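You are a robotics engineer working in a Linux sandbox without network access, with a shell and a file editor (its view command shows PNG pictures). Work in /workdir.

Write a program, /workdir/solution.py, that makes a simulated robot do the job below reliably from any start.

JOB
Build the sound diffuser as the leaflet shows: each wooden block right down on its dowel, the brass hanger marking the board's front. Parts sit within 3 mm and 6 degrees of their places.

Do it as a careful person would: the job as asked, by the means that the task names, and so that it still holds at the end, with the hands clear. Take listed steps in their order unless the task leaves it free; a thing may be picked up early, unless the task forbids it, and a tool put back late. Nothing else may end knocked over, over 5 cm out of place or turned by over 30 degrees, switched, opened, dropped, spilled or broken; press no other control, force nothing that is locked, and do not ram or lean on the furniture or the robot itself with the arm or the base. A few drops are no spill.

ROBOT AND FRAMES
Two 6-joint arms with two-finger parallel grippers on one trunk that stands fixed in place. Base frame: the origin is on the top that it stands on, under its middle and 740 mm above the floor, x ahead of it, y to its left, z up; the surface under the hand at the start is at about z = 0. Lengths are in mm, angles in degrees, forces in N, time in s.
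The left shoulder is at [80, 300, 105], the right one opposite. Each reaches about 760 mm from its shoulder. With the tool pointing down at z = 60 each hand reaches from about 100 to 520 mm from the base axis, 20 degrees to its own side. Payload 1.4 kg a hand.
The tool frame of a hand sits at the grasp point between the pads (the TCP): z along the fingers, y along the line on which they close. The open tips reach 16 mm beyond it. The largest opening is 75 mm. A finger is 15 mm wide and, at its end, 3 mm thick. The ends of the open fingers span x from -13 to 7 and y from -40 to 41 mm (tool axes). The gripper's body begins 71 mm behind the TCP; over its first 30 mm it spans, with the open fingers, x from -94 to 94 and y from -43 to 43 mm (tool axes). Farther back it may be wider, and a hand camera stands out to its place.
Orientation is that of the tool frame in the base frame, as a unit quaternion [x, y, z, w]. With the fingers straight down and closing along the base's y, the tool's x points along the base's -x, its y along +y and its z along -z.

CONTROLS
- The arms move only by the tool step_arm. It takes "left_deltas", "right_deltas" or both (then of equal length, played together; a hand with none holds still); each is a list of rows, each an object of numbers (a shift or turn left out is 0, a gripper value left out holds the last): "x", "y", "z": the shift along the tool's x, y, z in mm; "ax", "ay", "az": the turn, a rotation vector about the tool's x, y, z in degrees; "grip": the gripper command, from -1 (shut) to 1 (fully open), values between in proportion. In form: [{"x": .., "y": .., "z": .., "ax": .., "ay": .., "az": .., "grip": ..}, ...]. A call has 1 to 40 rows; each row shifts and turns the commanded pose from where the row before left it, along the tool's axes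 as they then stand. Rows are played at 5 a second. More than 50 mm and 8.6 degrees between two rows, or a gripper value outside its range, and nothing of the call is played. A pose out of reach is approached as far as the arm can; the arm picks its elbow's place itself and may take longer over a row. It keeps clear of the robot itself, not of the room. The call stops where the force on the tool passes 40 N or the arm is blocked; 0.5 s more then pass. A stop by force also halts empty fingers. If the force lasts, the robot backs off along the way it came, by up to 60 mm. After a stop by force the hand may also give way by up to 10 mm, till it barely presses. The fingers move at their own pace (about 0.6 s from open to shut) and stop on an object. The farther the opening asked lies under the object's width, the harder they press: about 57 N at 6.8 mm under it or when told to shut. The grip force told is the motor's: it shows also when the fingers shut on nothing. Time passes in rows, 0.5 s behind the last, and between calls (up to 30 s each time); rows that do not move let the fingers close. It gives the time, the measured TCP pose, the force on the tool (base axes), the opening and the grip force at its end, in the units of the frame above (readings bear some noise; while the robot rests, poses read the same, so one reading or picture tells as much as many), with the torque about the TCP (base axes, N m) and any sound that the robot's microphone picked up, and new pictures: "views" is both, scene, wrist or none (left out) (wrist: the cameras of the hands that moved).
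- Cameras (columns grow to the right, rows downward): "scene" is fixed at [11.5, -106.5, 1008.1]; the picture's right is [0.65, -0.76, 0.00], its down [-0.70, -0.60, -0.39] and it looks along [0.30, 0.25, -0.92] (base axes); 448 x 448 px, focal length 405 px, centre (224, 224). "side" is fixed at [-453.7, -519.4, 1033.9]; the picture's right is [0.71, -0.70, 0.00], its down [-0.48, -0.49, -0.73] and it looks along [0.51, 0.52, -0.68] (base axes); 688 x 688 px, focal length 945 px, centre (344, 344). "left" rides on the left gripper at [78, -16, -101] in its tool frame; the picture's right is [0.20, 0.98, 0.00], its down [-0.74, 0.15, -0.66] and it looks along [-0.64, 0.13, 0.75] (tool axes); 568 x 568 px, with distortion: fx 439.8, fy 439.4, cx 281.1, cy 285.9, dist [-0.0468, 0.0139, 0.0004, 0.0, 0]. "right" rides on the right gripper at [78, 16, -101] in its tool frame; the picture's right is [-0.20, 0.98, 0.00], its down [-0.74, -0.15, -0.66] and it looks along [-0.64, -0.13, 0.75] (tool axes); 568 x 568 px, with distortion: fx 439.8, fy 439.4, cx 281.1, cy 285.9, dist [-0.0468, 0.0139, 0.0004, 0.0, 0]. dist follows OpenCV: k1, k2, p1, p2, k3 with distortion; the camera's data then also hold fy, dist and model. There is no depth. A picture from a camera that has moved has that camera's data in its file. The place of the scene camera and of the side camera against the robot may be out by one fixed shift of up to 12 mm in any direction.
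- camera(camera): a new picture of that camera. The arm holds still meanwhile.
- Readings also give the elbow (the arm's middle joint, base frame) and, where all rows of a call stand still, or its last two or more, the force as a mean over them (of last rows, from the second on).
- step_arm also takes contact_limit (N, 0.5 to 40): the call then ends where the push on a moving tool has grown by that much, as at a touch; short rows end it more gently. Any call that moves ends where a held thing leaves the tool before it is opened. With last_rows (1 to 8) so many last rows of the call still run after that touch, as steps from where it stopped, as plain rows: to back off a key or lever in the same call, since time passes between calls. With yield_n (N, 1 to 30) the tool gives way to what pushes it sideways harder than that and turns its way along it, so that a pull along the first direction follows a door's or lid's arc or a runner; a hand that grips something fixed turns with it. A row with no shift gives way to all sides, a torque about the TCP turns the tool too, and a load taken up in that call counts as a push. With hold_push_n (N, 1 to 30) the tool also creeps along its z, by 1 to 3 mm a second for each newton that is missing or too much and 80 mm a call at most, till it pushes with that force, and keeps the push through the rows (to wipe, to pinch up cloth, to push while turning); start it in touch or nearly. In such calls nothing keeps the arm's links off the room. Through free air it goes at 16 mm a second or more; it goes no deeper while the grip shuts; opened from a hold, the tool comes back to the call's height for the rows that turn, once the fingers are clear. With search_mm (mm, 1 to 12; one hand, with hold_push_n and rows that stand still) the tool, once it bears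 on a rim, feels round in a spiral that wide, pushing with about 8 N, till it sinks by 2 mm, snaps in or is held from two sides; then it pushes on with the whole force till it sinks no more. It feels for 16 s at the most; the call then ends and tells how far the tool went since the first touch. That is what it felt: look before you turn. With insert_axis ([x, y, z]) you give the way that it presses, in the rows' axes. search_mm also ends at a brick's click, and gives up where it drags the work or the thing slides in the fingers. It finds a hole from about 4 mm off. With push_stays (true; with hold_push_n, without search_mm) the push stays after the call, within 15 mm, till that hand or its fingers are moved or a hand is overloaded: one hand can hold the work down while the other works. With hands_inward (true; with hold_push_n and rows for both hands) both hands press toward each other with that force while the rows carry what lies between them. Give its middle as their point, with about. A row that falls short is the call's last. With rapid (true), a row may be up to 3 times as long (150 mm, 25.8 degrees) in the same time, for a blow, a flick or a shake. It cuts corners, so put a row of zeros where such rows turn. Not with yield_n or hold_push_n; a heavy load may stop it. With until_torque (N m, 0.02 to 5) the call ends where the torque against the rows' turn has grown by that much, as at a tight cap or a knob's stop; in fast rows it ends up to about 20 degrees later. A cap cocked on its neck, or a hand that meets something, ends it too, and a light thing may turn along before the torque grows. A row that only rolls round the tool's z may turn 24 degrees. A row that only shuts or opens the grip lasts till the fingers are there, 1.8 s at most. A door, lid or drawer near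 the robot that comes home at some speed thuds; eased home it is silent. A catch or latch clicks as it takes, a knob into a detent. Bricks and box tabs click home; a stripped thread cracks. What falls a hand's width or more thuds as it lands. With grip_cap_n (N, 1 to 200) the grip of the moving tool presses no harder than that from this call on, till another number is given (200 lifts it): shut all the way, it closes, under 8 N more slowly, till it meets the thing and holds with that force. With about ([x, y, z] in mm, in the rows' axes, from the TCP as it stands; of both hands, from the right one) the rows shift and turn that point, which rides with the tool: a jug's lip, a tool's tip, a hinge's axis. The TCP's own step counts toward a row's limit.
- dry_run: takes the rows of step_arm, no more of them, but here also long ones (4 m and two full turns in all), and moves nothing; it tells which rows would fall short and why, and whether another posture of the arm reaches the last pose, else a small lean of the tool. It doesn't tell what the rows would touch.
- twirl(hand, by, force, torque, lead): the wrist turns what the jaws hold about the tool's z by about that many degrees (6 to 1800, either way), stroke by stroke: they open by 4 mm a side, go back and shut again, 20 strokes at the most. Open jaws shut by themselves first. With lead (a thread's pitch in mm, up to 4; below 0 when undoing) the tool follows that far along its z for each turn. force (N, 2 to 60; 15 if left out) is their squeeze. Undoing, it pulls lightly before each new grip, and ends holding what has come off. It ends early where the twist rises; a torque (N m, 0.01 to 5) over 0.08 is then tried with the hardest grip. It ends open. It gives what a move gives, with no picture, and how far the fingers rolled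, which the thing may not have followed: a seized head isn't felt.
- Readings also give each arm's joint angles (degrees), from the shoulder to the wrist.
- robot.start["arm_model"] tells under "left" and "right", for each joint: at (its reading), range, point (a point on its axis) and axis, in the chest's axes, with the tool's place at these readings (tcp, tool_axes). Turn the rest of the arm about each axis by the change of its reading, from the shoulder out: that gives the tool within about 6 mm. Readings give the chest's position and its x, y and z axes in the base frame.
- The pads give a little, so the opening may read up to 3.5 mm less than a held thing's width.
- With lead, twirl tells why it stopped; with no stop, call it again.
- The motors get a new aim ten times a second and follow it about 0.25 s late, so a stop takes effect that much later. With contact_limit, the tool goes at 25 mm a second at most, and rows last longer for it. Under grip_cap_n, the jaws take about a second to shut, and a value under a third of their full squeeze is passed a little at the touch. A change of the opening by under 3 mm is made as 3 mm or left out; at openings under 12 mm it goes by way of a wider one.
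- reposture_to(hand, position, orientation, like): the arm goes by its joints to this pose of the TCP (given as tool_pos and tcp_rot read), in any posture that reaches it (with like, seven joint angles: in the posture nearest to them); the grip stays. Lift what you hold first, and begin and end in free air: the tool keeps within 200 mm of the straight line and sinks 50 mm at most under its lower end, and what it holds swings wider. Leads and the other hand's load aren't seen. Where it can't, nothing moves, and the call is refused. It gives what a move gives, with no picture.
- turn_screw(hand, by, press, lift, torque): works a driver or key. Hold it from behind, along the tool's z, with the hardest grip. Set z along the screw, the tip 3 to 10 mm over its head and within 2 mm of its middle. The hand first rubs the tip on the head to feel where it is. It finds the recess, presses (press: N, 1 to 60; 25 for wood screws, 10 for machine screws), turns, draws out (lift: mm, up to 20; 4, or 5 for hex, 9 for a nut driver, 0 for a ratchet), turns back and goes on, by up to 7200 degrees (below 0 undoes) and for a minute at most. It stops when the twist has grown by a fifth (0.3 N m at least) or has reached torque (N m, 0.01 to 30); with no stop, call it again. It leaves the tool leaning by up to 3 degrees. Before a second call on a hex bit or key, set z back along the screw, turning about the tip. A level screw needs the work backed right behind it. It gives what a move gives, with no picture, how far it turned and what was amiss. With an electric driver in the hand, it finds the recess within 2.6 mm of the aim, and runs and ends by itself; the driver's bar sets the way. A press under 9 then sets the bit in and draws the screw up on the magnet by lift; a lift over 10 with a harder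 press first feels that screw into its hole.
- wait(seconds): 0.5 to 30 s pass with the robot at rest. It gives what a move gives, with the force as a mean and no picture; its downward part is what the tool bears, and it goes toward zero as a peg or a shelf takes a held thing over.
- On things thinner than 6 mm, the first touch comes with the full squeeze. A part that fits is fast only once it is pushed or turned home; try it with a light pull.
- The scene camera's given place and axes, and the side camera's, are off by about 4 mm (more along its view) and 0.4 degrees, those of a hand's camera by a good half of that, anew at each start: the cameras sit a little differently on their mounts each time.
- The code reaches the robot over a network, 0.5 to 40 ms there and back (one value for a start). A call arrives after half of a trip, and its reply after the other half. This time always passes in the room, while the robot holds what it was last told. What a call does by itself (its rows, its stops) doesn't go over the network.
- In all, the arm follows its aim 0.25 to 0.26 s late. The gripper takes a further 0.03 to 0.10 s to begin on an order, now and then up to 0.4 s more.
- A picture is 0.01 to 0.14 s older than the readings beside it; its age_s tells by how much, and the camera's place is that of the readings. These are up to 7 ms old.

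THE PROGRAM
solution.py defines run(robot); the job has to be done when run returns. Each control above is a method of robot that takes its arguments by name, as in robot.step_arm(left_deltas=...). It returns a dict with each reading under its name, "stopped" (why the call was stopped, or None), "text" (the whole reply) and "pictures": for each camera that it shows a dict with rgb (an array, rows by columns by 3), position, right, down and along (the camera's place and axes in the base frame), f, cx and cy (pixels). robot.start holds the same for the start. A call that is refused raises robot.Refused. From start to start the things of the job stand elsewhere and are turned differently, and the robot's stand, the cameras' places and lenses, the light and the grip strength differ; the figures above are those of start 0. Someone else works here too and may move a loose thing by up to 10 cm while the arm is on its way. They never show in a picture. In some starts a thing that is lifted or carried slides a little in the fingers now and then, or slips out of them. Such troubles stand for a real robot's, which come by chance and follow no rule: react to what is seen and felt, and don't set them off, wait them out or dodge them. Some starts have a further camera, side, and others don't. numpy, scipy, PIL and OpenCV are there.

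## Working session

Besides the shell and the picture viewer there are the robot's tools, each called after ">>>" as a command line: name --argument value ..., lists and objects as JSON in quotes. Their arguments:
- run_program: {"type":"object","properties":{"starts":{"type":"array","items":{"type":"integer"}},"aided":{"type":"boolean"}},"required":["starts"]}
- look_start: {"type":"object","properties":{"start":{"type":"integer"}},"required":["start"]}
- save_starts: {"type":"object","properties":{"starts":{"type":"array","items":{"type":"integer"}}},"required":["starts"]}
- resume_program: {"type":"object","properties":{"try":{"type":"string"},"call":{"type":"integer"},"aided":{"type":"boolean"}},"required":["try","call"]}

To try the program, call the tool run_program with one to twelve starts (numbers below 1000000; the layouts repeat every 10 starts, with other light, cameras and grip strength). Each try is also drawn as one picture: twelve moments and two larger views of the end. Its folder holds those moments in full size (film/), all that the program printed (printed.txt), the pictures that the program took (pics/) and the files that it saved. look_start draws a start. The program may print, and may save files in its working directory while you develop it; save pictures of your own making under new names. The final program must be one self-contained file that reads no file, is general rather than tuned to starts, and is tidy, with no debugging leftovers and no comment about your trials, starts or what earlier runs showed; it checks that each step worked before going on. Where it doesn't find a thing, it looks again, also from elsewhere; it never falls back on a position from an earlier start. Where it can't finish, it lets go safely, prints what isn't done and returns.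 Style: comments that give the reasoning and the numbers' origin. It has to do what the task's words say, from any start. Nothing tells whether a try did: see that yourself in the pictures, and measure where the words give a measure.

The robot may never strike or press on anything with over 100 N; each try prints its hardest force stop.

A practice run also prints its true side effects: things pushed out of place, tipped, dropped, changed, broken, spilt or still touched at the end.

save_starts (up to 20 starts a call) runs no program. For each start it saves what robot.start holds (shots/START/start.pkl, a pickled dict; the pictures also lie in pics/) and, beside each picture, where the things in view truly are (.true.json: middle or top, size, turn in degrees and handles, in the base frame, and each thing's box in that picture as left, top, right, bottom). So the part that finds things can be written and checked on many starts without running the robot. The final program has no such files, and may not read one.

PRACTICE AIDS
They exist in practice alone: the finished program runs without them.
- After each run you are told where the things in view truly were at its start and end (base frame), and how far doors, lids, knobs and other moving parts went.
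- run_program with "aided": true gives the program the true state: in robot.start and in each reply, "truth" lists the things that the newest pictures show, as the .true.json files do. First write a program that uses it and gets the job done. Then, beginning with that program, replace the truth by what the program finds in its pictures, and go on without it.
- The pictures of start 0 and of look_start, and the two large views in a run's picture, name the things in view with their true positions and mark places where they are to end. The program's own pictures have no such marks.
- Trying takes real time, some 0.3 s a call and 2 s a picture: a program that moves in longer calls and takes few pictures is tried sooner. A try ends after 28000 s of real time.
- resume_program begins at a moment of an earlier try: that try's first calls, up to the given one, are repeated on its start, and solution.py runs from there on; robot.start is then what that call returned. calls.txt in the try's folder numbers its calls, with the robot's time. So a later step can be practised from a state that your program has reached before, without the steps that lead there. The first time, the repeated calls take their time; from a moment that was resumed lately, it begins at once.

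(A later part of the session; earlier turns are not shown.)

```bash
cd /workdir && cat src/a_geom.py src/b_shapes.py
```

```text
"""Builds the sound diffuser: every block on its dowel, as the leaflet shows.

The blocks stand 1.4 mm apart on the board, while the arms' readings are out by
millimetres and degrees.  So everything is measured by fitting the edges of known
shapes to pictures:

  1. The fixed camera finds the board, the blocks and the leaflet, whose plan is read.
  2. Each hand looks at the board; that calibrates the arm against it.
  3. The blocks go on in the leaflet's order.  Each is looked at, gripped by its top,
     measured in the fingers, lowered over its dowel, pressed home and checked.
  4. When a check fails, the hands are freed and the table is surveyed anew.  A block
     that was moved or has fallen is sought, stood up again and then placed.

Lengths are in mm.  The "world" is the base frame as the fixed camera sees it.
"""
import copy
import itertools
from collections import namedtuple

import cv2
import numpy as np
from scipy import linalg, ndimage
from scipy.spatial.transform import Rotation

# The kit, measured in close pictures.  The leaflet's steps go from the shortest block
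# to the tallest, so the top 21 mm of a block stand free for the fingers.
HEIGHT = {"white": 26.0, "red": 47.0, "blue": 68.0, "black": 89.0}
SIDE = 35.0                 # width of every block
EASED = 1.2                 # radius of a block's edges
PITCH = 36.4                # from dowel to dowel
BOARD_OUTER, BOARD_INNER = 81.9, 73.1       # half widths, outside and inside the rim
BOARD_FOOT, FLOOR, RIM, DOWEL_TOP = 3.5, 18.2, 23.5, 31.3       # heights over the table
DOWEL_RADIUS, DOWEL_TIP_RADIUS = 4.0, 3.0
HANGER_END, HANGER_HALF, HANGER_Z = 104.0, 13.1, 7.9
CELLS = list(itertools.product(range(4), repeat=2))     # (row from the back, column from the left)

# The leaflet, measured from two cameras.  It leans back; its "from above" panel is a
# scale drawing of the board, 76 mm up the sheet and 86 mm from the sheet's right edge.
LEAFLET_LEAN = 60.0
PANEL_HALF, PANEL_UP = 45.8, 75.8
SHEET = ((-76.0, -86.0, -40.0), (231.0, 337.0, 0.0))    # corners, from the panel's middle


class Trouble(Exception):
    """A step did not work; the caller looks again and tries anew."""


# --------------------------------------------------------------------------------------
# Poses
# --------------------------------------------------------------------------------------
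def turn(vector):
    """Rotation matrix of a rotation vector in radians."""
    return cv2.Rodrigues(np.array(vector, float))[0]


def turn_vector(matrix):
    return Rotation.from_matrix(matrix).as_rotvec()


def about_x(degrees):
    return turn([np.radians(degrees), 0, 0])


def about_y(degrees):
    return turn([0, np.radians(degrees), 0])


def about_z(degrees):
    return turn([0, 0, np.radians(degrees)])


def pose(rotation=np.eye(3), position=(0, 0, 0)):
    frame = np.eye(4)
    frame[:3, :3], frame[:3, 3] = rotation, position
    return frame


def squared_up(matrix):
    """The rotation nearest to a matrix whose entries were rounded."""
    left, _, right = np.linalg.svd(matrix)
    return left @ right


def inverse(frame):
    return pose(frame[:3, :3].T, -frame[:3, :3].T @ frame[:3, 3])


def apply(frame, points):
    return np.asarray(points, float) @ frame[:3, :3].T + frame[:3, 3]


def shifted(frame, shift):
    return pose(frame[:3, :3], frame[:3, 3] + shift)


def raised(frame, height):
    return shifted(frame, (0, 0, height))


def nudged(frame, twist):
    """The frame shifted by twist[:3] and turned about its origin by twist[3:]."""
    return pose(turn(twist[3:]) @ frame[:3, :3], frame[:3, 3] + twist[:3])


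def twist_between(goal, frame):
    """The twist that nudges frame onto goal."""
    return np.r_[goal[:3, 3] - frame[:3, 3], turn_vector(goal[:3, :3] @ frame[:3, :3].T)]


def spread(shift, degrees, axes=np.eye(3)):
    """The doubt of a pose, as the root of its twist's covariance.

    shift and degrees are standard deviations: one value, or one for each of the axes.
    """
    return linalg.block_diag(axes * shift, axes * np.radians(degrees))


def blend(start, end, share):
    return nudged(start, share * twist_between(end, start))


def quarters(frame):
    """The frame turned about its own z by each quarter turn."""
    return [frame @ pose(about_z(90 * k)) for k in range(4)]


def within(frame, other, shift, degrees):
    miss = twist_between(frame, other)
    return length(miss[:3]) < shift and length(miss[3:]) < np.radians(degrees)


def length(vectors):
    return np.linalg.norm(vectors, axis=-1)


def unit(vectors):
    return vectors / (length(vectors)[..., None] + 1e-12)


def grid(*axes):
    """All combinations of the given coordinates, one point a row."""
    return np.stack(np.meshgrid(*axes, indexing="ij"), -1).reshape(-1, len(axes)).astype(float)


UP = np.array([0.0, 0.0, 1.0])
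FIXED = spread(1e-3, 1e-3)      # the doubt of something that a fit may not move


# --------------------------------------------------------------------------------------
# Shapes.  A body has a pose, boxes (low and high corner) that hide and obstruct, and
# edges: rows of point, direction and kind (a step in colour, or a drawn line).
# --------------------------------------------------------------------------------------
STEP, LINE = 0, 1
SAMPLE_GAP = 4.0            # between the points on an edge


def segment(start, end, kind=STEP):
    """Points along an edge, leaving out 2 mm at each end, where other edges disturb."""
    start, end = np.asarray(start, float), np.asarray(end, float)
    span, direction = length(end - start) - 4, unit(end - start)
    count = max(1, round(span / SAMPLE_GAP))
    along = 2 + (np.arange(count) + 0.5) * span / count
    return np.c_[start + along[:, None] * direction, np.tile(direction, (count, 1)),
                 np.full(count, kind)]


def box_edges(low, high, eye, radius=0.0):
    """The edges of a box that face the eye, where they appear if eased by radius."""
    corners, edges = np.array([low, high], float), []
    for k, (a, b) in itertools.product(range(3), itertools.product((0, 1), repeat=2)):
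        i, j = (k + 1) % 3, (k + 2) % 3
        start, outward = corners[0].copy(), np.zeros(3)
        start[i], start[j] = corners[a, i], corners[b, j]
        outward[i], outward[j] = 2 * a - 1, 2 * b - 1
        end = start.copy()
        end[k] = corners[1, k]
        faces_seen = np.sum(outward * (eye - start) > 0)
        if faces_seen == 0:
            continue
        crest = unit(outward)
        if faces_seen == 1:     # an outline lies where the sight line grazes the rounding
            crest = unit(np.cross(end - start, eye - start))
            crest *= np.sign(crest @ outward)
        inset = radius * (crest - outward)
        edges.append(segment(start + inset, end + inset))
    return edges


def cell_middle(cell, z=0.0):
    return np.array([(1.5 - cell[0]) * PITCH, (1.5 - cell[1]) * PITCH, z])


class Body:
    base = None             # the body that this one rides on, if any
    doubt = FIXED           # how far a fit may move it
    colour = None           # set where it is that of a block

    def __init__(self, frame, boxes=()):
        self.pose, self.boxes = frame, [np.array(box, float) for box in boxes]

    def corners(self):
        return apply(self.pose, np.vstack([grid(*box.T) for box in self.boxes]))

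    def top(self):
        return self.corners()[:, 2].max()

    def bottom(self):
        return self.corners()[:, 2].min()

    def hides(self, eye, points, inset):
        """Which points lie behind this body, shrunk by inset, as seen from the eye."""
        local = inverse(self.pose)
        eye = apply(local, eye)
        rays = apply(local, points) - eye + 1e-9
        hidden = np.zeros(len(points), bool)
        for low, high in self.boxes:
            first, second = (low + inset - eye) / rays, (high - inset - eye) / rays
            enter, leave = np.minimum(first, second).max(1), np.maximum(first, second).min(1)
            hidden |= (enter < leave) & (leave > 0) & (enter < 1 - 1.5 / length(rays))
        return hidden

    def distance(self, points):
        """From each point to the body; below zero inside it."""
        local, nearest = apply(inverse(self.pose), points), np.inf
        for low, high in self.boxes:
            beyond = np.maximum(low - local, local - high)
            gap = length(np.maximum(beyond, 0)) + np.minimum(beyond.max(-1), 0)
            nearest = np.minimum(nearest, gap)
        return nearest


class Post(Body):
    """A round part of the robot that stands on the table."""

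    def __init__(self, place, radius, height):
        self.radius, self.height = radius, height
        super().__init__(pose(position=(*place, 0)))

    def distance(self, points):
        local = points - self.pose[:3, 3]
        return np.maximum(length(local[..., :2]) - self.radius, local[..., 2] - self.height)


class Plate(Body):
    """The plate under an arm's foot."""
    colour = "black"

    def __init__(self, place):
        super().__init__(pose(position=(*place, 0)), [((-36, -104, 0), (36, 104, 20))])


class Block(Body):
    """Its frame is at its middle, with z along it and the hole at the low end."""

    def __init__(self, colour, frame):
        self.colour, self.height = colour, HEIGHT[colour]
        self.half = np.array([SIDE, SIDE, self.height]) / 2
        self.cell = self.quarter = None     # where it sits on the board, and how it is turned
        self.hole_known = False             # till an end is seen, the hole may be at either
        super().__init__(frame, [(-self.half, self.half)])

    def edges(self, eye):
        return np.vstack(box_edges(-self.half, self.half, eye, EASED))

    def inside(self):
        """Points that any picture shows in the block's colour, in its own frame."""
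        return grid(*[(-0.7 * half, 0, 0.7 * half) for half in self.half])

    def on_table(self):
        """Whether it rests flat on the table: four corners are down."""
        return np.sort(self.corners()[:, 2])[3] < 3

    def upright(self):
        return self.on_table() and self.pose[2, 2] > 0.9

    def levelled(self):
        """The block as it comes to rest when it is let go on its lowest edge."""
        axis, corner = abs(self.pose[2, :3]).argmax(), min(self.corners(), key=lambda at: at[2])
        fall = turn(np.cross(self.pose[:3, axis] * np.sign(self.pose[2, axis]), UP))
        middle = corner + fall @ (self.pose[:3, 3] - corner)
        return Block(self.colour, pose(fall @ self.pose[:3, :3], (*middle[:2], self.half[axis])))

    def ends(self):
        """The middle and the outward normal of its top and of its foot."""
        normals = [self.pose[:3, 2], -self.pose[:3, 2]]
        return [(self.pose[:3, 3] + normal * self.height / 2, normal) for normal in normals]

    def skin(self):
        """Points on its sides, in its own frame, for collision checks."""
        points = grid(*[np.linspace(-half, half, 2 + int(half / 6)) for half in self.half])
        return points[abs(points[:, :2]).max(1) == SIDE / 2]


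class Board(Body):
    """Its frame is on the table under its middle, with x away from the hanger."""

    def __init__(self, frame):
        self.plan = {}      # cell: colour; cells without a dowel are left out
        out, inner = BOARD_OUTER, BOARD_INNER
        super().__init__(frame, [
            ((-out, -out, BOARD_FOOT), (out, out, FLOOR)),
            ((-out, -out, FLOOR), (-inner, out, RIM)), ((inner, -out, FLOOR), (out, out, RIM)),
            ((-out, -out, FLOOR), (out, -inner, RIM)), ((-out, inner, FLOOR), (out, out, RIM))])

    def seat(self, cell):
        """The pose of the block that sits right down in this cell."""
        return self.pose @ pose(position=cell_middle(cell, FLOOR + HEIGHT[self.plan[cell]] / 2))

    def edges(self, eye):
        out, inner = BOARD_OUTER, BOARD_INNER
        edges = box_edges((-out, -out, BOARD_FOOT), (out, out, RIM), eye)
        for at, z, kind in ((-inner, RIM, STEP), (inner, RIM, STEP), (-PITCH, FLOOR, LINE),
                            (0, FLOOR, LINE), (PITCH, FLOOR, LINE)):
            edges += [segment((at, -inner, z), (at, inner, z), kind),
                      segment((-inner, at, z), (inner, at, z), kind)]
        hanger = [(-out, -HANGER_HALF, HANGER_Z), (-HANGER_END, -HANGER_HALF, HANGER_Z),
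                  (-HANGER_END, HANGER_HALF, HANGER_Z), (-out, HANGER_HALF, HANGER_Z)]
        edges += [segment(*pair) for pair in zip(hanger, hanger[1:])]
        for cell in self.plan:
            foot, top = cell_middle(cell, FLOOR), cell_middle(cell, DOWEL_TOP)
            away = unit((foot - eye) * (1, 1, 0))
            across = np.array([-away[1], away[0], 0])
            for flank in (-DOWEL_RADIUS * across, DOWEL_RADIUS * across):
                edges.append(segment(foot + flank, top + flank - (0, 0, 1.5)))
            edges.append(np.r_[top + DOWEL_TIP_RADIUS * away, across, STEP][None])
        return np.vstack(edges)


class Leaflet(Body):
    """Its frame is at the middle of the plan, with x up the sheet and z out of it."""
    SCALE = PANEL_HALF / BOARD_OUTER

    def __init__(self, frame):
        super().__init__(frame, [SHEET])

    def edges(self, eye):
        lines = [(at * PITCH, BOARD_INNER) for at in (-1, 0, 1)] \
            + [(at * BOARD_OUTER, BOARD_OUTER) for at in (-1, 1)]
        edges = []
        for at, half in self.SCALE * np.array(lines):
            edges += [segment((at, -half, 0), (at, half, 0)),
                      segment((-half, at, 0), (half, at, 0))]
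        return np.vstack(edges)


class Fingers(Body):
    """The fingers' outline in the tool frame, fitted to both hand cameras' pictures."""
    # (x, distance out from the pad, z)
    PAD_EDGE = ((4.0, 0, 15.5), (-5.0, 0, 15.2), (-17.3, 0, 1.2), (-35.0, 0, -25.1))
    BACK_EDGE = ((6.9, 2.0, 15.1), (7.9, 6.4, -14.0), (9.3, 15.5, -39.9))
    # Sections from the tip to the carriage: z, least x, most x, thickness.
    SECTIONS = ((15.5, -5, 6.5, 3), (1, -17.5, 7.5, 4.5), (-14, -28, 8, 7), (-28, -40, 9, 13),
                (-40, -52, 10, 21), (-48, -66, 11, 36), (-55, -94, 12, 46))

    def __init__(self, opening):
        self.opening = opening
        super().__init__(np.eye(4))

    def both(self, points):
        points = np.array(points, float) + (0, self.opening / 2, 0)
        return points * (1, -1, 1), points

    def edges(self, eye):
        return np.vstack([segment(*pair) for chain in (self.PAD_EDGE, self.BACK_EDGE)
                          for points in self.both(chain) for pair in zip(points, points[1:])])

    def hulls(self):
        """Convex pieces that cover what the hand's own camera sees of the hand."""
        rings = [grid((low, high), (0, thick), (z,)) for z, low, high, thick in self.SECTIONS]
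        pieces = [piece for pair in zip(rings, rings[1:-1])
                  for piece in self.both(np.vstack(pair))]
        rail = grid((-70, 14), (-90, 90), (-67, -75))
        return pieces + [rail, *self.both(grid((-30, 14), (0, 46), (-48, -70)))]

    def skin(self):
        """Points on the sides and the underside of the hand, for collision checks."""
        sections, rings = np.array(self.SECTIONS, float), []
        for z in np.linspace(15.5, -55, 17):
            low, high, thick = (np.interp(-z, -sections[:, 0], sections[:, k]) for k in (1, 2, 3))
            rings.append(grid(np.linspace(low, high, 2 + int((high - low) / 9)), (0, thick), (z,)))
        rail = grid(np.linspace(-94, 14, 10), np.linspace(-65, 65, 11), (-58,))
        top = grid((-94, -40, 14), (-65, 0, 65), (-100,))
        camera = grid(np.linspace(30, 98, 5), np.linspace(-36, 36, 5), (-82, -125))
        wrist = grid((-40, 0, 40), (-40, 0, 40), (-125, -150, -175, -200))
        return np.vstack([*self.both(np.vstack(rings)), rail, top, camera, wrist])
```

```bash
cd /workdir && cat src/c_view.py src/d_find.py
```

```text
# --------------------------------------------------------------------------------------
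# Pictures, and fitting shapes to them
# --------------------------------------------------------------------------------------
# Means and spreads of (log R/G, log B/G, log G), less those of the table.  Measured so,
# colours hardly depend on the light or the camera.
COLOURS = {
    "table": ((0.0, 0.0, 0.0), (0.025, 0.035, 0.28)),
    "shade": ((0.02, -0.07, -0.52), (0.025, 0.04, 0.2)),
    "wood": ((0.27, -0.39, -0.05), (0.05, 0.1, 0.35)),
    "brass": ((0.32, -0.95, -0.1), (0.05, 0.2, 0.3)),
    "white": ((0.06, -0.08, 0.45), (0.028, 0.05, 0.28)),
    "red": ((0.8, -0.21, -0.5), (0.15, 0.12, 0.4)),
    "blue": ((-0.35, 0.42, -0.4), (0.13, 0.14, 0.45)),
    "black": ((0.075, -0.04, -0.85), (0.028, 0.05, 0.25)),
}
WORK_AREA = ((20, -320), (600, 420))        # corners of the table within the arms' reach
LEAFLET_AREA = ((420, -350), (700, 350))    # behind the parts


def stress_hue(change):
    """Doubles the part of a colour change that a shadow's edge would not show."""
    return 2 * change - change.mean(-1, keepdims=True)


def grain_of(tangents):
    """What a view's grain reads on clear edges that run this way."""
    dx, dy = unit(tangents).astype(np.float32).T
    return np.c_[dy * dy - dx * dx, -2 * dx * dy]


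class Samples:
    """Points on model edges that a view should show, and how well it does."""

    def __init__(self, bodies, owners, points, kinds, pixels, tangents):
        self.bodies, self.owners, self.points, self.kinds = bodies, owners, points, kinds
        self.pixels, self.tangents = pixels, tangents
        self.normals = unit(tangents)[:, ::-1] * (-1, 1)
        self.agree = np.zeros(len(points))      # 0 to 1 for each point, set by a fit
        self.covariance = None

    def support(self, *bodies):
        """How many points of these bodies are in sight, and the share that is borne out."""
        agree = self.agree[np.array([body in bodies for body in self.bodies])[self.owners]]
        return len(agree), agree.sum() / max(10, len(agree))


class View:
    """A picture without its lens distortion, and the pose of its camera."""

    def __init__(self, picture):
        self.focal = np.array([picture["f"], picture.get("fy", picture["f"])], float)
        self.centre = np.array([picture["cx"], picture["cy"]], float)
        axes = np.array([picture["right"], picture["down"], picture["along"]], float)
        self.pose = pose(squared_up(axes.T), picture["position"])
        rgb = np.ascontiguousarray(picture["rgb"])
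        if picture.get("dist") is not None:
            matrix = np.vstack([np.c_[np.diag(self.focal), self.centre], (0, 0, 1)])
            maps = cv2.initUndistortRectifyMap(matrix, np.array(picture["dist"], float), None,
                                               matrix, rgb.shape[1::-1], cv2.CV_32FC1)
            rgb = cv2.remap(rgb, *maps, cv2.INTER_CUBIC, borderMode=cv2.BORDER_REPLICATE)
        self.rgb = rgb.astype(np.float32)
        self.clear = np.pad(np.ones(np.subtract(rgb.shape[:2], 10), np.uint8), 5)

        # The grain holds each pixel's edge direction as a doubled angle.  Its length
        # saturates at a change of 3 % a pixel, so faint edges count like strong ones.
        logs = stress_hue(np.log(cv2.GaussianBlur(self.rgb, (0, 0), 0.9) + 15))
        dx, dy = (cv2.Sobel(logs, cv2.CV_32F, *order) / 8 for order in ((1, 0), (0, 1)))
        xx, yy, xy = (dx * dx).mean(2), (dy * dy).mean(2), (dx * dy).mean(2)
        self.grain = np.dstack([xx - yy, 2 * xy]) / (xx + yy + 0.03 ** 2)[..., None]

    def reduced(self, factor):
        """The same view with fewer pixels, for searches in coarse steps."""
        rgb = cv2.resize(self.rgb, None, fx=1 / factor, fy=1 / factor, interpolation=cv2.INTER_AREA)
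        (f, fy), (cx, cy) = self.focal / factor, (self.centre + 0.5) / factor - 0.5
        right, down, along, position = self.pose[:3].T
        view = View(dict(rgb=rgb, f=f, fy=fy, cx=cx, cy=cy, position=position,
                         right=right, down=down, along=along))
        view.clear *= cv2.resize(self.clear, rgb.shape[1::-1], interpolation=cv2.INTER_NEAREST)
        return view

    @property
    def eye(self):
        return self.pose[:3, 3]

    def project(self, points, camera=None):
        local = apply(inverse(self.pose if camera is None else camera), points)
        return local[..., :2] / np.maximum(local[..., 2:], 1) * self.focal + self.centre

    def cover(self, image, points, value, camera=None):
        """Paints the outline of a convex set of points into an image."""
        corners = self.project(points, camera).clip(-5000, 5000).round().astype(np.int32)
        cv2.fillConvexPoly(image, cv2.convexHull(corners), value)

    def mask(self, hulls, camera=None):
        """Leaves out what these convex sets of points hide, and two pixels more."""
        for hull in hulls:
            self.cover(self.clear, hull, 0, camera)
        self.clear = cv2.erode(self.clear, np.ones((5, 5), np.uint8))

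    @staticmethod
    def pick(image, pixels):
        """The image at the nearest pixels; its border stands for all beyond it."""
        columns = np.rint(pixels[..., 0]).clip(0, image.shape[1] - 1).astype(int)
        return image[np.rint(pixels[..., 1]).clip(0, image.shape[0] - 1).astype(int), columns]

    def tones(self):
        logs = np.log(cv2.GaussianBlur(self.rgb, (0, 0), 0.8) + 5)
        return np.dstack([logs[..., 0] - logs[..., 1], logs[..., 2] - logs[..., 1], logs[..., 1]])

    def colour_shares(self, known=()):
        """For each name in COLOURS, an image of how likely each pixel is of that kind."""
        tones, bare = self.tones(), self.clear.copy()
        for body in known:
            if body.boxes:
                self.cover(bare, body.corners(), 0)
        pixels = self.project(grid(np.arange(100, 480, 5), np.arange(-230, 300, 5), (0,)))
        seen = self.pick(tones, pixels)[self.pick(bare, pixels) > 0]
        # Blue things aside, the table is the commonest surface less red than the wooden ones.
        seen = seen[seen[:, 0] > -0.15]
        near = seen[abs(seen[:, 0] - np.percentile(seen[:, 0], 25)) < 0.06] if len(seen) else 0
        tones = tones - np.median(np.atleast_2d(near), axis=0)
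        # An overexposed pixel is brighter than it reads, and its hue is less sure.
        clipped = self.rgb.max(2, keepdims=True) > 245
        tones, blur = tones + clipped * (0, 0, 0.3), 1 + clipped * (1.5, 1.5, 0)
        odds = {}
        for name, (mean, width) in COLOURS.items():     # Student's t, for its long tails
            misfit = (((tones - mean) / width / blur) ** 2).sum(2)
            odds[name] = (1 + misfit / 6) ** -4.5 / np.prod(width)
        total = sum(odds.values()) + 1.0        # the 1 stands for any other colour
        return {name: (odd / total * self.clear).astype(np.float32) for name, odd in odds.items()}

    def samples(self, bodies, screens=()):
        """The edge points of the bodies that neither they nor the screens hide."""
        rows = [body.edges(apply(inverse(body.pose), self.eye)) for body in bodies]
        points = np.vstack([apply(body.pose, row[:, :3]) for body, row in zip(bodies, rows)])
        along = np.vstack([row[:, 3:6] @ body.pose[:3, :3].T for body, row in zip(bodies, rows)])
        owners = np.concatenate([np.full(len(row), k) for k, row in enumerate(rows)])
        seen = np.flatnonzero(self.pick(self.clear, self.project(points)))
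        for k, body in enumerate([*bodies, *screens]):
            # A block's shadow of sight is taken a little wide, so that its own outline
            # is not mistaken for an edge behind it.
            inset = np.where(owners[seen] == k, 1.0, -0.3 if isinstance(body, Block) else 0.3)
            seen = seen[~body.hides(self.eye, points[seen], inset[:, None])]
        points, half = points[seen], along[seen] * SAMPLE_GAP / 2
        return Samples(bodies, owners[seen], points, np.vstack(rows)[seen, 6], self.project(points),
                       self.project(points + half) - self.project(points - half))

    def nearest_edges(self, samples, reach):
        """Along each sample's normal: the offset of the likeliest edge, and its clearness."""
        offsets = np.arange(-reach - 3, reach + 3.1, 0.5)
        across = offsets[None, :, None, None] * samples.normals[:, None, None]
        along = np.linspace(-0.6, 0.6, 5)[None, None, :, None] * samples.tangents[:, None, None]
        pixels = (samples.pixels[:, None, None] + across + along).astype(np.float32)
        strips = cv2.remap(self.rgb, pixels.reshape(len(pixels), -1, 2), None, cv2.INTER_LINEAR,
                           borderMode=cv2.BORDER_REPLICATE)
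        profile = strips.reshape(*pixels.shape[:3], 3).mean(2)

        def filtered(width, order):
            return ndimage.gaussian_filter1d(profile, width, 1, order, mode="nearest")

        level = filtered(8, 0) + 15
        step = np.sqrt((stress_hue(2 * filtered(1.6, 1) / level) ** 2).mean(2))
        line = (8 * filtered(2.0, 2) / level).mean(2).clip(0)
        strength = np.where(samples.kinds[:, None] == LINE, line, step)
        before, here, after = strength[:, 5:-7], strength[:, 6:-6], strength[:, 7:-5]
        offsets, peak = offsets[6:-6], (here > before) & (here >= after)
        merit = peak * here / (here + 0.06) * np.exp(-0.5 * (offsets / (0.6 * reach)) ** 2)
        best = np.arange(len(merit)), merit.argmax(1)
        before, here, after = before[best], here[best], after[best]
        vertex = 0.5 * (before - after) / np.minimum(before - 2 * here + after, -1e-9)
        clearness = peak[best] * here ** 2 / (here ** 2 + 0.03 ** 2)
        return offsets[best[1]] + 0.5 * vertex.clip(-0.5, 0.5), clearness

    def best_shift(self, samples, reach):
        """The shift in pixels that lays most samples on edges of their direction."""
        grain = cv2.GaussianBlur(self.grain * self.clear[..., None], (0, 0), 1.5)
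        grain = np.pad(grain, ((reach, reach), (reach, reach), (0, 0)))
        size = 2 * reach + 1
        score = np.zeros((size, size), np.float32)
        for (x, y), wanted in zip(np.rint(samples.pixels).astype(int), grain_of(samples.tangents)):
            score += grain[y:y + size, x:x + size] @ wanted
        row, column = np.unravel_index(score.argmax(), score.shape)
        return score.max(), np.array([column - reach, row - reach], float)

    def edge_scores(self, body, frames, screens):
        """For each of many poses near a body's own, how well its edges lie on the picture's."""
        samples = self.samples([body], screens)
        local = apply(inverse(body.pose), samples.points)
        points = local @ frames[:, :3, :3].transpose(0, 2, 1) + frames[:, None, :3, 3]
        grain = cv2.GaussianBlur(self.grain * self.clear[..., None], (0, 0), 1.5)
        return (self.pick(grain, self.project(points)) * grain_of(samples.tangents)).sum((1, 2))


def move_body(body, frame, others):
    """Gives a body a new pose and takes along what rides on it."""
    for rider in others:
        if rider.base is body:
            rider.pose = frame @ inverse(body.pose) @ rider.pose
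    body.pose = frame


def fit(view, camera_doubt, bodies, reaches, screens=(), priors=None):
    """Moves the camera and the bodies, each within its doubt, onto the picture's edges.

    Edges are sought within reaches[0] pixels, then reaches[1], and so on.  The doubts are
    about the priors (camera first), or else about the poses as they are.  Neighbouring
    points err together, so each counts as if it were good to 1.5 pixels only.
    """
    movers = [view, *bodies]
    priors = [Body(frame) for frame in priors or [mover.pose for mover in movers]]
    for prior, body in zip(priors[1:], bodies):
        prior.base = body.base
    root = linalg.block_diag(camera_doubt, *[body.doubt for body in bodies])
    for reach in reaches:
        samples = view.samples(bodies, screens)
        if len(samples.points) < 6:
            samples.covariance = root @ root.T
            return samples
        offset, clearness = view.nearest_edges(samples, reach)

        local, normals = apply(inverse(view.pose), samples.points), samples.normals * view.focal
        slope = np.c_[normals, -(normals * local[:, :2]).sum(1) / local[:, 2]] / local[:, 2:]
        slope = slope @ view.pose[:3, :3].T     # pixels along the normal per mm in the world
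        columns = []
        for mover in movers:
            sign = [-1 if mover is view else mover in (body, body.base) for body in bodies]
            lever = np.cross(samples.points - mover.pose[:3, 3], slope)
            columns.append(np.c_[slope, lever] * np.array(sign)[samples.owners, None])
        jacobian = np.hstack(columns) @ root
        to_prior = np.linalg.solve(root, np.concatenate(
            [twist_between(prior.pose, mover.pose) for prior, mover in zip(priors, movers)]))

        change = np.zeros(len(root))
        for power in (1, 1, 1, 1.5, 1.5, 1.5):      # ever less weight on wrong edges
            misfit = (offset - jacobian @ change) / max(0.6, reach / 4)
            weight = clearness / (1 + misfit ** 2) ** power / 1.5 ** 2
            normal = jacobian.T @ (jacobian * weight[:, None]) + np.eye(len(root))
            change = np.linalg.solve(normal, jacobian.T @ (weight * offset) + to_prior)
        for mover, twist in zip(movers, (root @ change).reshape(-1, 6)):
            move_body(mover, nudged(mover.pose, twist), [*bodies, *priors])
    samples.agree = clearness * np.exp(-0.5 * ((offset - jacobian @ change) / 0.8) ** 2)
    samples.covariance = root @ np.linalg.solve(normal, root.T)
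    return samples


# --------------------------------------------------------------------------------------
# Finding things anywhere on the table
# --------------------------------------------------------------------------------------
RESTING = spread((4, 4, 0.3), (0.2, 0.2, 6))        # doubt of a thing just found on the table


def probes(*groups):
    """Rows of point and weight from (points, total weight) pairs."""
    return np.vstack([np.c_[points, np.full(len(points), total / len(points))]
                      for points, total in groups])


def square_ring(half, z):
    points = grid(*[np.linspace(-half, half, 7)] * 2, (z,))
    return points[abs(points[:, :2]).max(1) == half]


def lattice(area, spacing, z):
    (x0, y0), (x1, y1) = area
    return grid(np.arange(x0, x1, spacing), np.arange(y0, y1, spacing), (z,))


def sweep(view, body, share, probe, places, rotations, blur=1.0):
    """Tries a body at all these places, in each of these rotations.

    share is an image of how well each pixel suits the body; it is summed over the probe's
    points.  Edges count within blur mm.  Yields distinct poses, the best first.
    """
    per_mm = view.focal[0] / view.eye[2]
    near = cv2.blur(share, [round(2 * abs(probe[:, :2]).max() * per_mm)] * 2)
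    pixels = view.project(places)
    places = places[view.pick(near, pixels) * view.pick(view.clear, pixels) > 0.1]
    grain = cv2.GaussianBlur(view.grain * view.clear[..., None], (0, 0), max(0.6, blur * per_mm))
    tried = [np.zeros((0, 5))]
    for index, rotation in enumerate(rotations):
        pixels = view.project(places[:, None] + probe[:, :3] @ rotation.T)
        colour = view.pick(share, pixels) @ probe[:, 3]
        # Places within one 60 mm tile show the camera the same edges.
        tiles = np.where(colour > 0.3, (places[:, :2] + 600) // 60 @ (1000, 1), 0)
        for tile in np.unique(tiles[tiles > 0]):
            group = places[tiles == tile]
            edges = body.edges((view.eye - group.mean(0)) @ rotation)[::2]
            points = group[:, None] + edges[:, :3] @ rotation.T
            pixels = view.project(points)
            wanted = grain_of(view.project(points[0] + edges[:, 3:6] @ rotation.T) - pixels[0])
            edge = (view.pick(grain, pixels) * wanted).sum(2).mean(1)
            score = np.sqrt(colour[tiles == tile]) * edge
            tried.append(np.c_[score, group, np.full(len(group), index)])
    tried = np.vstack(tried)
    while len(tried):
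        _, *place, index = tried[tried[:, 0].argmax()]
        yield pose(rotations[int(index)], place)
        turned = abs(np.array(rotations)[:, :, 2] @ rotations[int(index)][:, 2]) < 0.9
        tried = tried[(length(tried[:, 1:4] - place) > 15) | turned[tried[:, 4].astype(int)]]


def find_board(view, shares, board, riders):
    """Puts the board where the picture shows a wooden rim with a brass tab at one side."""
    rim = probes((square_ring((BOARD_INNER + BOARD_OUTER) / 2, RIM), 1),
                 (square_ring(BOARD_OUTER + 10, FLOOR), -1))
    tab = grid((-90, -95, -100), (-9, -6, 6, 9), (HANGER_Z,))
    found = sweep(view, Board(np.eye(4)), shares["wood"], rim, lattice(WORK_AREA, 4, 0),
                  [about_z(yaw) for yaw in range(-45, 45, 3)])
    before, board.doubt = board.pose, RESTING
    for rider in riders:
        rider.doubt = FIXED
    for frame in itertools.islice(found, 3):
        brass = [view.pick(shares["brass"], view.project(apply(side, tab))).mean()
                 for side in quarters(frame)]
        move_body(board, quarters(frame)[np.argmax(brass)], riders)
        count, share = fit(view, FIXED, [board, *riders], (3, 2, 2)).support(board, *riders)
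        if count > 200 and share > 0.35 and max(brass) > 0.2 + sorted(brass)[2]:
            return True
    move_body(board, before, riders)
    return False


# The printed colours as (log R/G, log B/G, log G), less those of the paper round them.
PRINT = {"white": (0.05, -0.07, -0.35), "red": (0.75, -0.16, -1.36), "blue": (-0.33, 0.38, -1.03),
         "black": (0.06, -0.08, -1.5), None: (0.22, -0.39, -0.85)}


def read_leaflet(view, shares):
    """The leaflet and its plan {cell: colour}; None and {} unless every cell reads clearly.

    The plan shows the board with its hanger at the bottom, so the sheet's "up" is the
    board's x.
    """
    tones = view.tones()
    leaflet = Leaflet(np.eye(4))
    middles = np.array([cell_middle(cell) for cell in CELLS]) * leaflet.SCALE
    patches = middles[:, None] + grid((-5, 0, 5), (-5, 0, 5), (0,))
    margin = grid((-30, 0, 30), (-PANEL_HALF - 8, PANEL_HALF + 8), (0,))
    rim = probes((square_ring(PANEL_HALF - 2.5, 0), 1.3), (square_ring(PANEL_HALF + 7, 0), -1),
                 (middles, -0.5))
    found = sweep(view, leaflet, shares["wood"], rim,
                  lattice(LEAFLET_AREA, 2, PANEL_UP * np.sin(np.radians(LEAFLET_LEAN))),
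                  [about_z(yaw) @ about_y(-LEAFLET_LEAN) for yaw in range(-24, 25, 3)])
    for frame in itertools.islice(found, 6):
        leaflet.pose, leaflet.doubt = frame, spread(4, (1, 2, 4))
        _, share = fit(view, FIXED, [leaflet], (3, 2, 2)).support(leaflet)
        pixels = view.project(apply(leaflet.pose, patches))
        paper = np.median(view.pick(tones, view.project(apply(leaflet.pose, margin))), axis=0)
        cells = np.median(view.pick(tones, pixels), axis=1) - paper
        misfit = length((cells[:, None] - list(PRINT.values())) / (0.1, 0.12, 0.3))
        if share > 0.75 and view.pick(view.clear, pixels).all() and misfit.min(1).max() < 2.5:
            colours = [list(PRINT)[k] for k in misfit.argmin(1)]
            return leaflet, {cell: colour for cell, colour in zip(CELLS, colours) if colour}
    return None, {}


def room_at(places, bodies):
    return np.min([body.distance(places) for body in bodies], axis=0)


STANDING = [about_z(yaw) for yaw in range(0, 90, 9)]
LYING = [about_z(yaw) @ about_y(90) for yaw in range(0, 180, 6)]
ANY_WAY = [about_z(yaw) @ about_y(tilt) @ about_z(roll) for tilt in range(0, 91, 15)
           for yaw in np.linspace(0, 360, 1 + int(23 * np.sin(np.radians(tilt))), endpoint=False)
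           for roll in range(0, 90, 15)]


class Quest:
    """The search in one picture for blocks of a colour, other than the known bodies."""

    def __init__(self, view, colour, known):
        self.view, self.colour, self.known = view, colour, []
        self.share, self.open = view.colour_shares(known)[colour], view.clear.copy()
        for body in known:
            self.explain(body)

    def explain(self, body):
        """Where a known body or the leaflet's print shows the colour, it tells nothing."""
        self.known.append(body)
        if isinstance(body, Leaflet) or body.colour == self.colour:
            self.view.cover(self.open, body.corners(), 0)
            self.share *= self.open

    def guesses(self, rotations):
        """Likely poses with these rotations, the best first."""
        view, model = self.view, Block(self.colour, np.eye(4))
        heights = [model.height / 2] if rotations is STANDING else \
            [SIDE / 2] if rotations is LYING else range(18, 130, 12)
        places = np.vstack([lattice(WORK_AREA, 3, z) for z in heights])
        # A block's middle shows well inside its colour.  What a hand's camera shows far
        # off and at a flat angle is mostly background.
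        inner = cv2.blur(self.share, [round(25 * view.focal[0] / view.eye[2])] * 2)
        inner = view.pick(inner * view.clear, view.project(places))
        inner *= length(places - view.eye) < view.eye[2] + 200
        inner *= room_at(places, self.known) > 11       # no block is thinner than 26 mm
        if rotations is ANY_WAY:        # it has to rest on a part of the kit
            kit = [body for body in self.known if isinstance(body, (Block, Board, Leaflet))]
            inner *= room_at(places, kit) < length(model.half)
        likeliest = np.argsort(-inner)[:min(np.sum(inner > 0.15), 10 ** 6 // len(rotations))]
        return sweep(view, model, self.share, probes((model.inside(), 1)), places[likeliest],
                     rotations, 2.5 if rotations is ANY_WAY else 1.0)

    def evidence(self, block, doubt, reaches):
        """Fits a block; returns the share of its edges that are seen, if its colour is too."""
        view, block.doubt = self.view, doubt
        count, support = fit(view, FIXED, [block], reaches, self.known).support(block)
        inside = apply(block.pose, block.inside())
        if room_at(inside, self.known).min() < -2 or inside[:, 2].min() < 0:
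            return 0
        hidden = np.any([body.hides(view.eye, inside, 0) for body in self.known], axis=0)
        pixels = view.project(inside[~hidden])
        coloured = view.pick(self.share, pixels)[view.pick(self.open, pixels) > 0] > 0.15
        return support * min(1, count / 40) * coloured.sum() / max(10, len(coloured))


def find_standing(view, colour, count, known):
    """Up to count blocks of a colour that stand on the table."""
    quest, blocks = Quest(view, colour, known), []
    for frame in itertools.islice(quest.guesses(STANDING), 40):
        block = Block(colour, frame)
        if len(blocks) < count and quest.evidence(block, RESTING, (3, 2, 2)) > 0.45:
            blocks.append(block)
            quest.explain(block)
    return blocks


def find_anyhow(view, colour, known, seats):
    """A block of a colour in a hand's picture, however it lies; None if there is none."""
    fine, coarse = Quest(view, colour, known), Quest(view.reduced(3), colour, known)
    best, found = 0.5, None
    # A free pose can bend to suit stray edges, so it has to do better than a resting one.
    for way, count, doubt, handicap in ((None, 4, RESTING, 0), (STANDING, 6, RESTING, 0),
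                                        (LYING, 6, RESTING, 0), (ANY_WAY, 30, spread(10, 10), 0.1)):
        for frame in itertools.islice(coarse.guesses(way) if way else seats, count):
            block = Block(colour, frame)
            if coarse.evidence(block, doubt, (6, 5, 4, 3, 2, 2)) > 0.25:
                score = fine.evidence(block, doubt / 2, (5, 3, 2, 2)) - handicap
                if score > best:
                    best, found = score, block
        if best > 0.75:
            break
    return found


def shows_hole(view, end, screens):
    """Whether a block's end has a hole; None if it is not seen.  end's z points out of it."""
    circle = np.array([about_z(angle)[:, 0] for angle in range(0, 360, 20)])
    inner, outer = (apply(end, np.vstack([circle * radius for radius in radii]))
                    for radii in ((1, 2, 3), (8, 10, 12)))
    sight = view.eye - end[:3, 3]
    if unit(sight) @ end[:3, 2] < 0.35 or length(sight) > 330 \
            or not view.pick(view.clear, view.project(outer)).all() \
            or any(body.hides(view.eye, outer, -1).any() for body in screens):
        return None
    tones = view.tones()
    inner, outer = (np.median(view.pick(tones, view.project(points)), axis=0)
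                    for points in (inner, outer))
    return length(inner - outer) > 0.5      # a hole reads 0.75 or more, a shadow 0.3 at most
```

```bash
cd /workdir && cat src/e_chain.py src/f_arm.py
```

```text
# --------------------------------------------------------------------------------------
# An arm's geometry
# --------------------------------------------------------------------------------------
def angle_about(axis, start, end):
    """The turn about a unit axis that takes start's direction to end's."""
    across = start[[1, 2, 0]] * end[[2, 0, 1]] - start[[2, 0, 1]] * end[[1, 2, 0]]
    return np.arctan2(axis @ across, start @ end - (axis @ start) * (axis @ end))


class Chain:
    """Six joints: a swivel, three parallel hinges, and two whose axes meet at the wrist.

    Angles are radians from the posture that the robot's model describes.
    """

    def __init__(self, start, side):
        model = {key: np.array(value, float) for key, value in start["arm_model"][side].items()}
        real = length(model["axis"]) > 0.5      # the model lists a seventh joint without an axis
        chest = pose(squared_up(np.transpose(start["chest axes"])), start["chest position"])
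        self.limits = np.radians(model["range"] - model["at"][:, None])[real].T
        self.points = apply(chest, model["point"][real])
        self.axes = unit(model["axis"][real] @ chest[:3, :3].T)
        self.tool = chest @ pose(squared_up(model["tool_axes"].T), model["tcp"])
        offset = self.axes[4] @ (self.points[5] - self.points[4])
        self.wrist = self.points[4] + offset * self.axes[4]
        # A nearly straight elbow follows its command badly, so keep it bent by 25 degrees.
        upper, fore = np.diff(self.points[1:4], axis=0)
        self.limits[0, 2] = np.radians(25) - angle_about(self.axes[2], upper, fore)
        # Near its limits the fifth joint lines the sixth up with the fourth; stay well short.
        self.limits[:, 4] *= 0.75

    def hinge(self, index, angle):
        rotation = turn(self.axes[index] * angle)
        return pose(rotation, self.points[index] - rotation @ self.points[index])

    def links(self, angles):
        """How each link has moved from the model's posture."""
        return list(itertools.accumulate(map(self.hinge, range(6), angles), np.matmul))

    def tool_at(self, angles):
        return self.links(angles)[-1] @ self.tool

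    def angles_for(self, tool):
        """The joint angles, elbow up and limits aside, that put the tool at this pose."""
        (base, shoulder, elbow, knuckle), (up, normal, _, _, tilt_axis, roll_axis) = \
            self.points[:4], self.axes
        motion = tool @ inverse(self.tool)
        swivel = angle_about(up, self.wrist - base, apply(motion, self.wrist) - base)
        motion = self.hinge(0, -swivel) @ motion
        pointing = motion[:3, :3] @ roll_axis
        pitch = angle_about(normal, roll_axis, pointing)
        hand = turn(normal * pitch)
        tilt = angle_about(tilt_axis, roll_axis, pointing @ hand)
        roll = angle_about(roll_axis, tilt_axis,
                           motion[:3, :3] @ tilt_axis @ hand @ turn(tilt_axis * tilt))
        span = apply(motion, self.wrist) + hand @ (knuckle - self.wrist) - shoulder
        upper, fore = elbow - shoulder, knuckle - elbow
        cosine = (span @ span - upper @ upper - fore @ fore) / (2 * length(upper) * length(fore))
        bend = np.arccos(np.clip(cosine, -1, 1)) - angle_about(normal, upper, fore)
        lift = angle_about(normal, upper + turn(normal * bend) @ fore, span)
        return np.array([swivel, lift, bend, pitch - lift - bend, tilt, roll])


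# --------------------------------------------------------------------------------------
# An arm: where its tool truly is, and how to move it
# --------------------------------------------------------------------------------------
DOWN = np.diag([-1.0, 1.0, -1.0])       # fingers down, the hand's camera on the near side
OPEN = 75.0
SAG = 13.0                  # the command lies about this far above the tool
LIMIT_MARGIN = np.radians(2)
MOST_ROWS = 40              # in one call
LINK_RADIUS = 47.0          # covers the links and their motors in the fixed camera's pictures


def leaning(yaw, lean):
    """A tool's rotation with the fingertips swung forward, away from the hand's camera."""
    return about_z(yaw) @ about_y(-lean) @ DOWN


def rows_through(poses):
    """The rows of step_arm that lead from each of these tool poses to the next."""
    steps = [twist_between(inverse(here) @ there, np.eye(4))
             for here, there in zip(poses, poses[1:])]
    names = "x", "y", "z", "ax", "ay", "az"
    return [dict(zip(names, np.r_[step[:3], np.degrees(step[3:])].tolist())) for step in steps]


class Arm:
    """The readings come from the motors, so they miss the true pose by degrees.

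    A Kalman filter learns 18 errors from the pictures: the joints' zeros, the hand's seat
    on the wrist and the arm's seat in the world.  They explain a look to about SCATTER;
    what they leave of the last look is kept as a residual for the moves that follow it.
    """
    SCATTER = spread(0.7, 0.15)
    PRIOR = linalg.block_diag(np.radians(2) * np.eye(6), spread(2, 0.5),
                              spread((8, 8, 4), (0.7, 0.7, 1)))

    def __init__(self, robot, side):
        self.robot, self.side = robot, side
        self.sign = 1 if side == "left" else -1
        self.chain = Chain(robot.start, side)
        self.errors, self.residual, self.covariance = np.zeros(18), np.zeros(6), None
        self.uncalibrate()
        self.load = self.grasp = None       # the block that it holds, and its pose in the tool
        self.note(robot.start)
        self.told_mount = inverse(self.reading) @ View(robot.start["pictures"][side]).pose
        self.mount, self.mount_support = self.told_mount, 0
        self.parked = self.shut = False

    def note(self, reply):
        turned = Rotation.from_quat(reply[self.side + "_tcp_rot"]).as_matrix()
        self.reading = pose(turned, reply[self.side + "_tool_pos"])
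        self.opening = reply[self.side + "_gripper_width"]

    # ----- calibration -----
    def uncalibrate(self):
        self.covariance, self.calibrated = self.PRIOR @ self.PRIOR.T, False

    def tool_at(self, angles, errors=None):
        """The true pose of the tool when the joints read these angles."""
        errors = self.errors if errors is None else errors
        hand, stand = nudged(np.eye(4), errors[6:12]), nudged(np.eye(4), errors[12:])
        return nudged(stand @ self.chain.tool_at(angles + errors[:6]) @ hand, self.residual)

    def angles_for(self, tool):
        hand = nudged(np.eye(4), self.errors[6:12])
        ideal = inverse(self.stand) @ nudged(tool, -self.residual) @ inverse(hand)
        return self.chain.angles_for(ideal) - self.errors[:6]

    @property
    def stand(self):
        return nudged(np.eye(4), self.errors[12:])

    @property
    def foot(self):
        """Where the swivel's axis meets the table."""
        return apply(self.stand, self.chain.points[0])[:2]

    @property
    def angles(self):
        return self.chain.angles_for(self.reading)

    @property
    def pose(self):
        return self.tool_at(self.angles)

    def expectation(self):
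        """Where the filter puts the camera, how that varies with the errors, and its doubt."""
        residual, self.residual = self.residual, np.zeros(6)
        angles = self.angles
        camera = self.tool_at(angles) @ self.mount
        slope = np.transpose([twist_between(self.tool_at(angles, self.errors + step) @ self.mount,
                                            camera) / 1e-4 for step in 1e-4 * np.eye(18)])
        self.residual = residual
        return camera, slope, slope @ self.covariance @ slope.T + self.SCATTER @ self.SCATTER.T

    def learn(self, camera, covariance):
        """Takes in the camera's pose from a fit whose prior was the expectation."""
        expected, slope, before = self.expectation()
        gain = self.covariance @ slope.T @ np.linalg.inv(before)
        self.errors = self.errors + gain @ twist_between(camera, expected)
        self.covariance = self.covariance - gain @ (before - covariance) @ gain.T
        self.trust(camera)

    def trust(self, camera):
        self.residual = np.zeros(6)
        self.residual = twist_between(camera @ inverse(self.mount), self.pose)

    def picture(self):
        view = View(self.robot.camera(camera=self.side)["pictures"][self.side])
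        if self.mount_support < 0.75 and self.opening > OPEN - 1:
            self.find_fingers(view)
        view.pose = self.pose @ self.mount
        view.mask(Fingers(self.opening).hulls(), self.mount)
        return view

    def find_fingers(self, view):
        """The camera sits some 3 mm off its told place; the open fingers show by how much."""
        fingers = Fingers(OPEN)
        for ahead in range(-10, 11, 2):
            view.pose = self.told_mount @ pose(position=(0, 0, ahead))
            _, shift = view.best_shift(view.samples([fingers]), 24)
            view.pose = view.pose @ pose(position=np.r_[-shift / view.focal * length(view.eye), 0])
            _, share = fit(view, spread(3, 0.3), [fingers], (4, 3, 2, 2),
                           priors=[self.told_mount, fingers.pose]).support(fingers)
            if share > max(0.55, self.mount_support):
                self.mount, self.mount_support = view.pose, share

    # ----- reach -----
    def slack(self, tool):
        """For each joint, how far it stays from its limits with the tool at this pose."""
        angles, (low, high) = self.angles_for(raised(tool, SAG)), self.chain.limits
        return np.minimum(angles - low, high - angles) - LIMIT_MARGIN

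    def objection_to(self, path, beyond=()):
        """The robot halts a hand well short of its own body.  Asks whether it would on this
        path of joint angles, or at the tool poses beyond it; returns its reason, or None."""
        picks = np.linspace(0, len(path) - 1, min(len(path), MOST_ROWS - len(beyond)))
        path = [*(path[round(pick)] for pick in picks), *map(self.angles_for, beyond)]
        rows = rows_through([self.chain.tool_at(angles) for angles in path])
        text = self.robot.dry_run(**{self.side + "_deltas": rows})["text"]
        return text if "fall short" in text else None

    def leaned_into_reach(self, tool):
        """The wrist can't fold far enough to point straight down when high or far out."""
        for _ in range(6):
            lack = -self.slack(tool)[3]
            if lack <= 0:
                break
            hinge = self.chain.hinge(0, self.angles_for(tool)[0])[:3, :3] @ self.chain.axes[3]
            tool = nudged(tool, np.r_[0, 0, 0, -hinge * (0.6 * lack + 0.004)])
        return tool

    # ----- moving -----
    def play(self, rows, **options):
        """Returns whether the arm was stopped or fell short."""
        reply = self.robot.step_arm(**{self.side + "_deltas": rows}, **options)
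        self.note(reply)
        if self.load and self.opening < min(HEIGHT.values()) - 6:
            self.load = None
            raise Trouble("the block slipped out of the fingers")
        return reply["stopped"] or "out of reach" in reply["text"]

    def rows(self, path, speed):
        """Rows through a path of joint angles, at about speed mm or 6.8 degrees a row.

        The command is offset from the reading by sag and friction.  A path that begins
        at the reading carries that offset along, whatever it is.
        """
        poses = [self.chain.tool_at(angles) for angles in path]
        twists = np.array([twist_between(*pair) for pair in zip(poses[1:], poses)])
        times = np.maximum(length(twists[:, :3]) / speed, np.degrees(length(twists[:, 3:])) / 6.8)
        times = np.cumsum(np.r_[0, times + 1e-6])
        # Starting and ending slowly keeps the soft arm from swinging.  It makes a middle
        # row up to 1.24 times as long, which stays within the robot's 50 mm and 8.6 degrees.
        count = int(np.ceil(times[-1] * 1.35))
        pace = np.minimum(np.minimum(np.arange(count), np.arange(count)[::-1]) + 1, 3)
        marks = np.interp(np.cumsum(pace) / pace.sum() * times[-1], times, range(len(poses)))
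        legs = np.minimum(marks.astype(int), len(twists) - 1)
        return rows_through([poses[0]] + [nudged(poses[leg], twists[leg] * (mark - leg))
                                          for leg, mark in zip(legs, marks)])

    def follow(self, path, speed=40, opening=None, **options):
        """Returns whether the arm was stopped on the way."""
        rows = self.rows(path, speed)
        if opening:
            rows[len(rows) // 2]["grip"] = 2 * opening / OPEN - 1
        return any(self.play(rows[at:at + MOST_ROWS], **options)
                   for at in range(0, len(rows), MOST_ROWS))

    def line(self, goal, start=None, speed=20, **options):
        """Goes straight to the goal.  start is the last aim, if the tool is held off it."""
        start = self.pose if start is None else start
        shares = np.linspace(0, 1, 2 + int(length(twist_between(goal, start)[:3]) / 40))
        return self.follow([self.angles_for(blend(start, goal, share)) for share in shares],
                           speed, **options)

    def press(self, goal, depths, sunk):
        """Aims ever deeper under the goal till the tool is sunk mm below it.

        The arm is a spring of about 1 N/mm, and friction alone holds it up by as much as
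        6 mm.  What it is held up by beyond that is eased off again.
        """
        aim = self.pose
        for depth in depths:
            start, aim = aim, raised(goal, -depth)
            if self.line(aim, start, speed=8):
                return False
            arrived = goal[2, 3] - self.pose[2, 3] > sunk
            if arrived:
                break
        if self.pose[2, 3] - aim[2, 3] > 7:
            self.line(raised(self.pose, -3), aim)
        return arrived

    def settle(self, goal, slop, tries=2, point=np.eye(4), **first_options):
        """Steps toward the goal till a point of the tool is within slop of its place.

        Friction leaves a step about 1 mm off sideways and 2 mm in height.  If the steps
        together lag by over 12 mm, something is in the way, and they are taken back.
        """
        lag = np.zeros(3)
        for attempt in range(tries + 1):
            miss = twist_between(goal @ point, self.pose @ point)
            if length(miss[:2]) < slop and abs(miss[2]) < slop + 1.2 and length(miss[3:]) < 0.025:
                return True
            if attempt < tries:
                stopped = self.line(goal, **({} if attempt else first_options))
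                lag += goal[:3, 3] - self.pose[:3, 3]
                if stopped or length(lag) > 12:
                    self.line(shifted(self.pose, -lag))
                    return False
        return length(miss[:3]) < slop + 2.5

    def grip(self, opening):
        self.shut = opening == 0
        self.play([{"grip": 2 * min(opening, OPEN) / OPEN - 1}])

    def skin(self):
        """Points on the hand and on what it holds, in the tool's frame."""
        points = Fingers(self.opening).skin()
        return np.vstack([points, apply(self.grasp, self.load.skin())]) if self.load else points

    def joints(self, angles):
        """Shoulder, elbow, knuckle, wrist, and the motor that juts out 70 mm ahead of it."""
        chain = self.chain
        links = [self.stand @ link for link in chain.links(angles + self.errors[:6])]
        return np.vstack([*(apply(links[k], chain.points[k]) for k in (1, 2, 3)),
                          apply(links[3], [chain.wrist, chain.wrist + 70 * chain.axes[4]])])

    def hulls(self):
        """Convex sets of points that cover the arm."""
        shoulder, elbow, knuckle, wrist, motor = self.joints(self.angles)
        # The forearm is cranked: it sets out from 55 mm above the elbow's axis.
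        upper, fore = elbow - shoulder, unit(knuckle - elbow)
        crank = elbow + 55 * unit(upper - (upper @ fore) * fore)
        limbs = ((shoulder, elbow), (elbow, crank, knuckle), (knuckle, wrist, motor))
        ball = LINK_RADIUS * unit(grid(*[(-1, 0, 1)] * 3))
        return [np.vstack([joint + ball for joint in limb]) for limb in limbs] \
            + [apply(self.pose, self.skin())]
```

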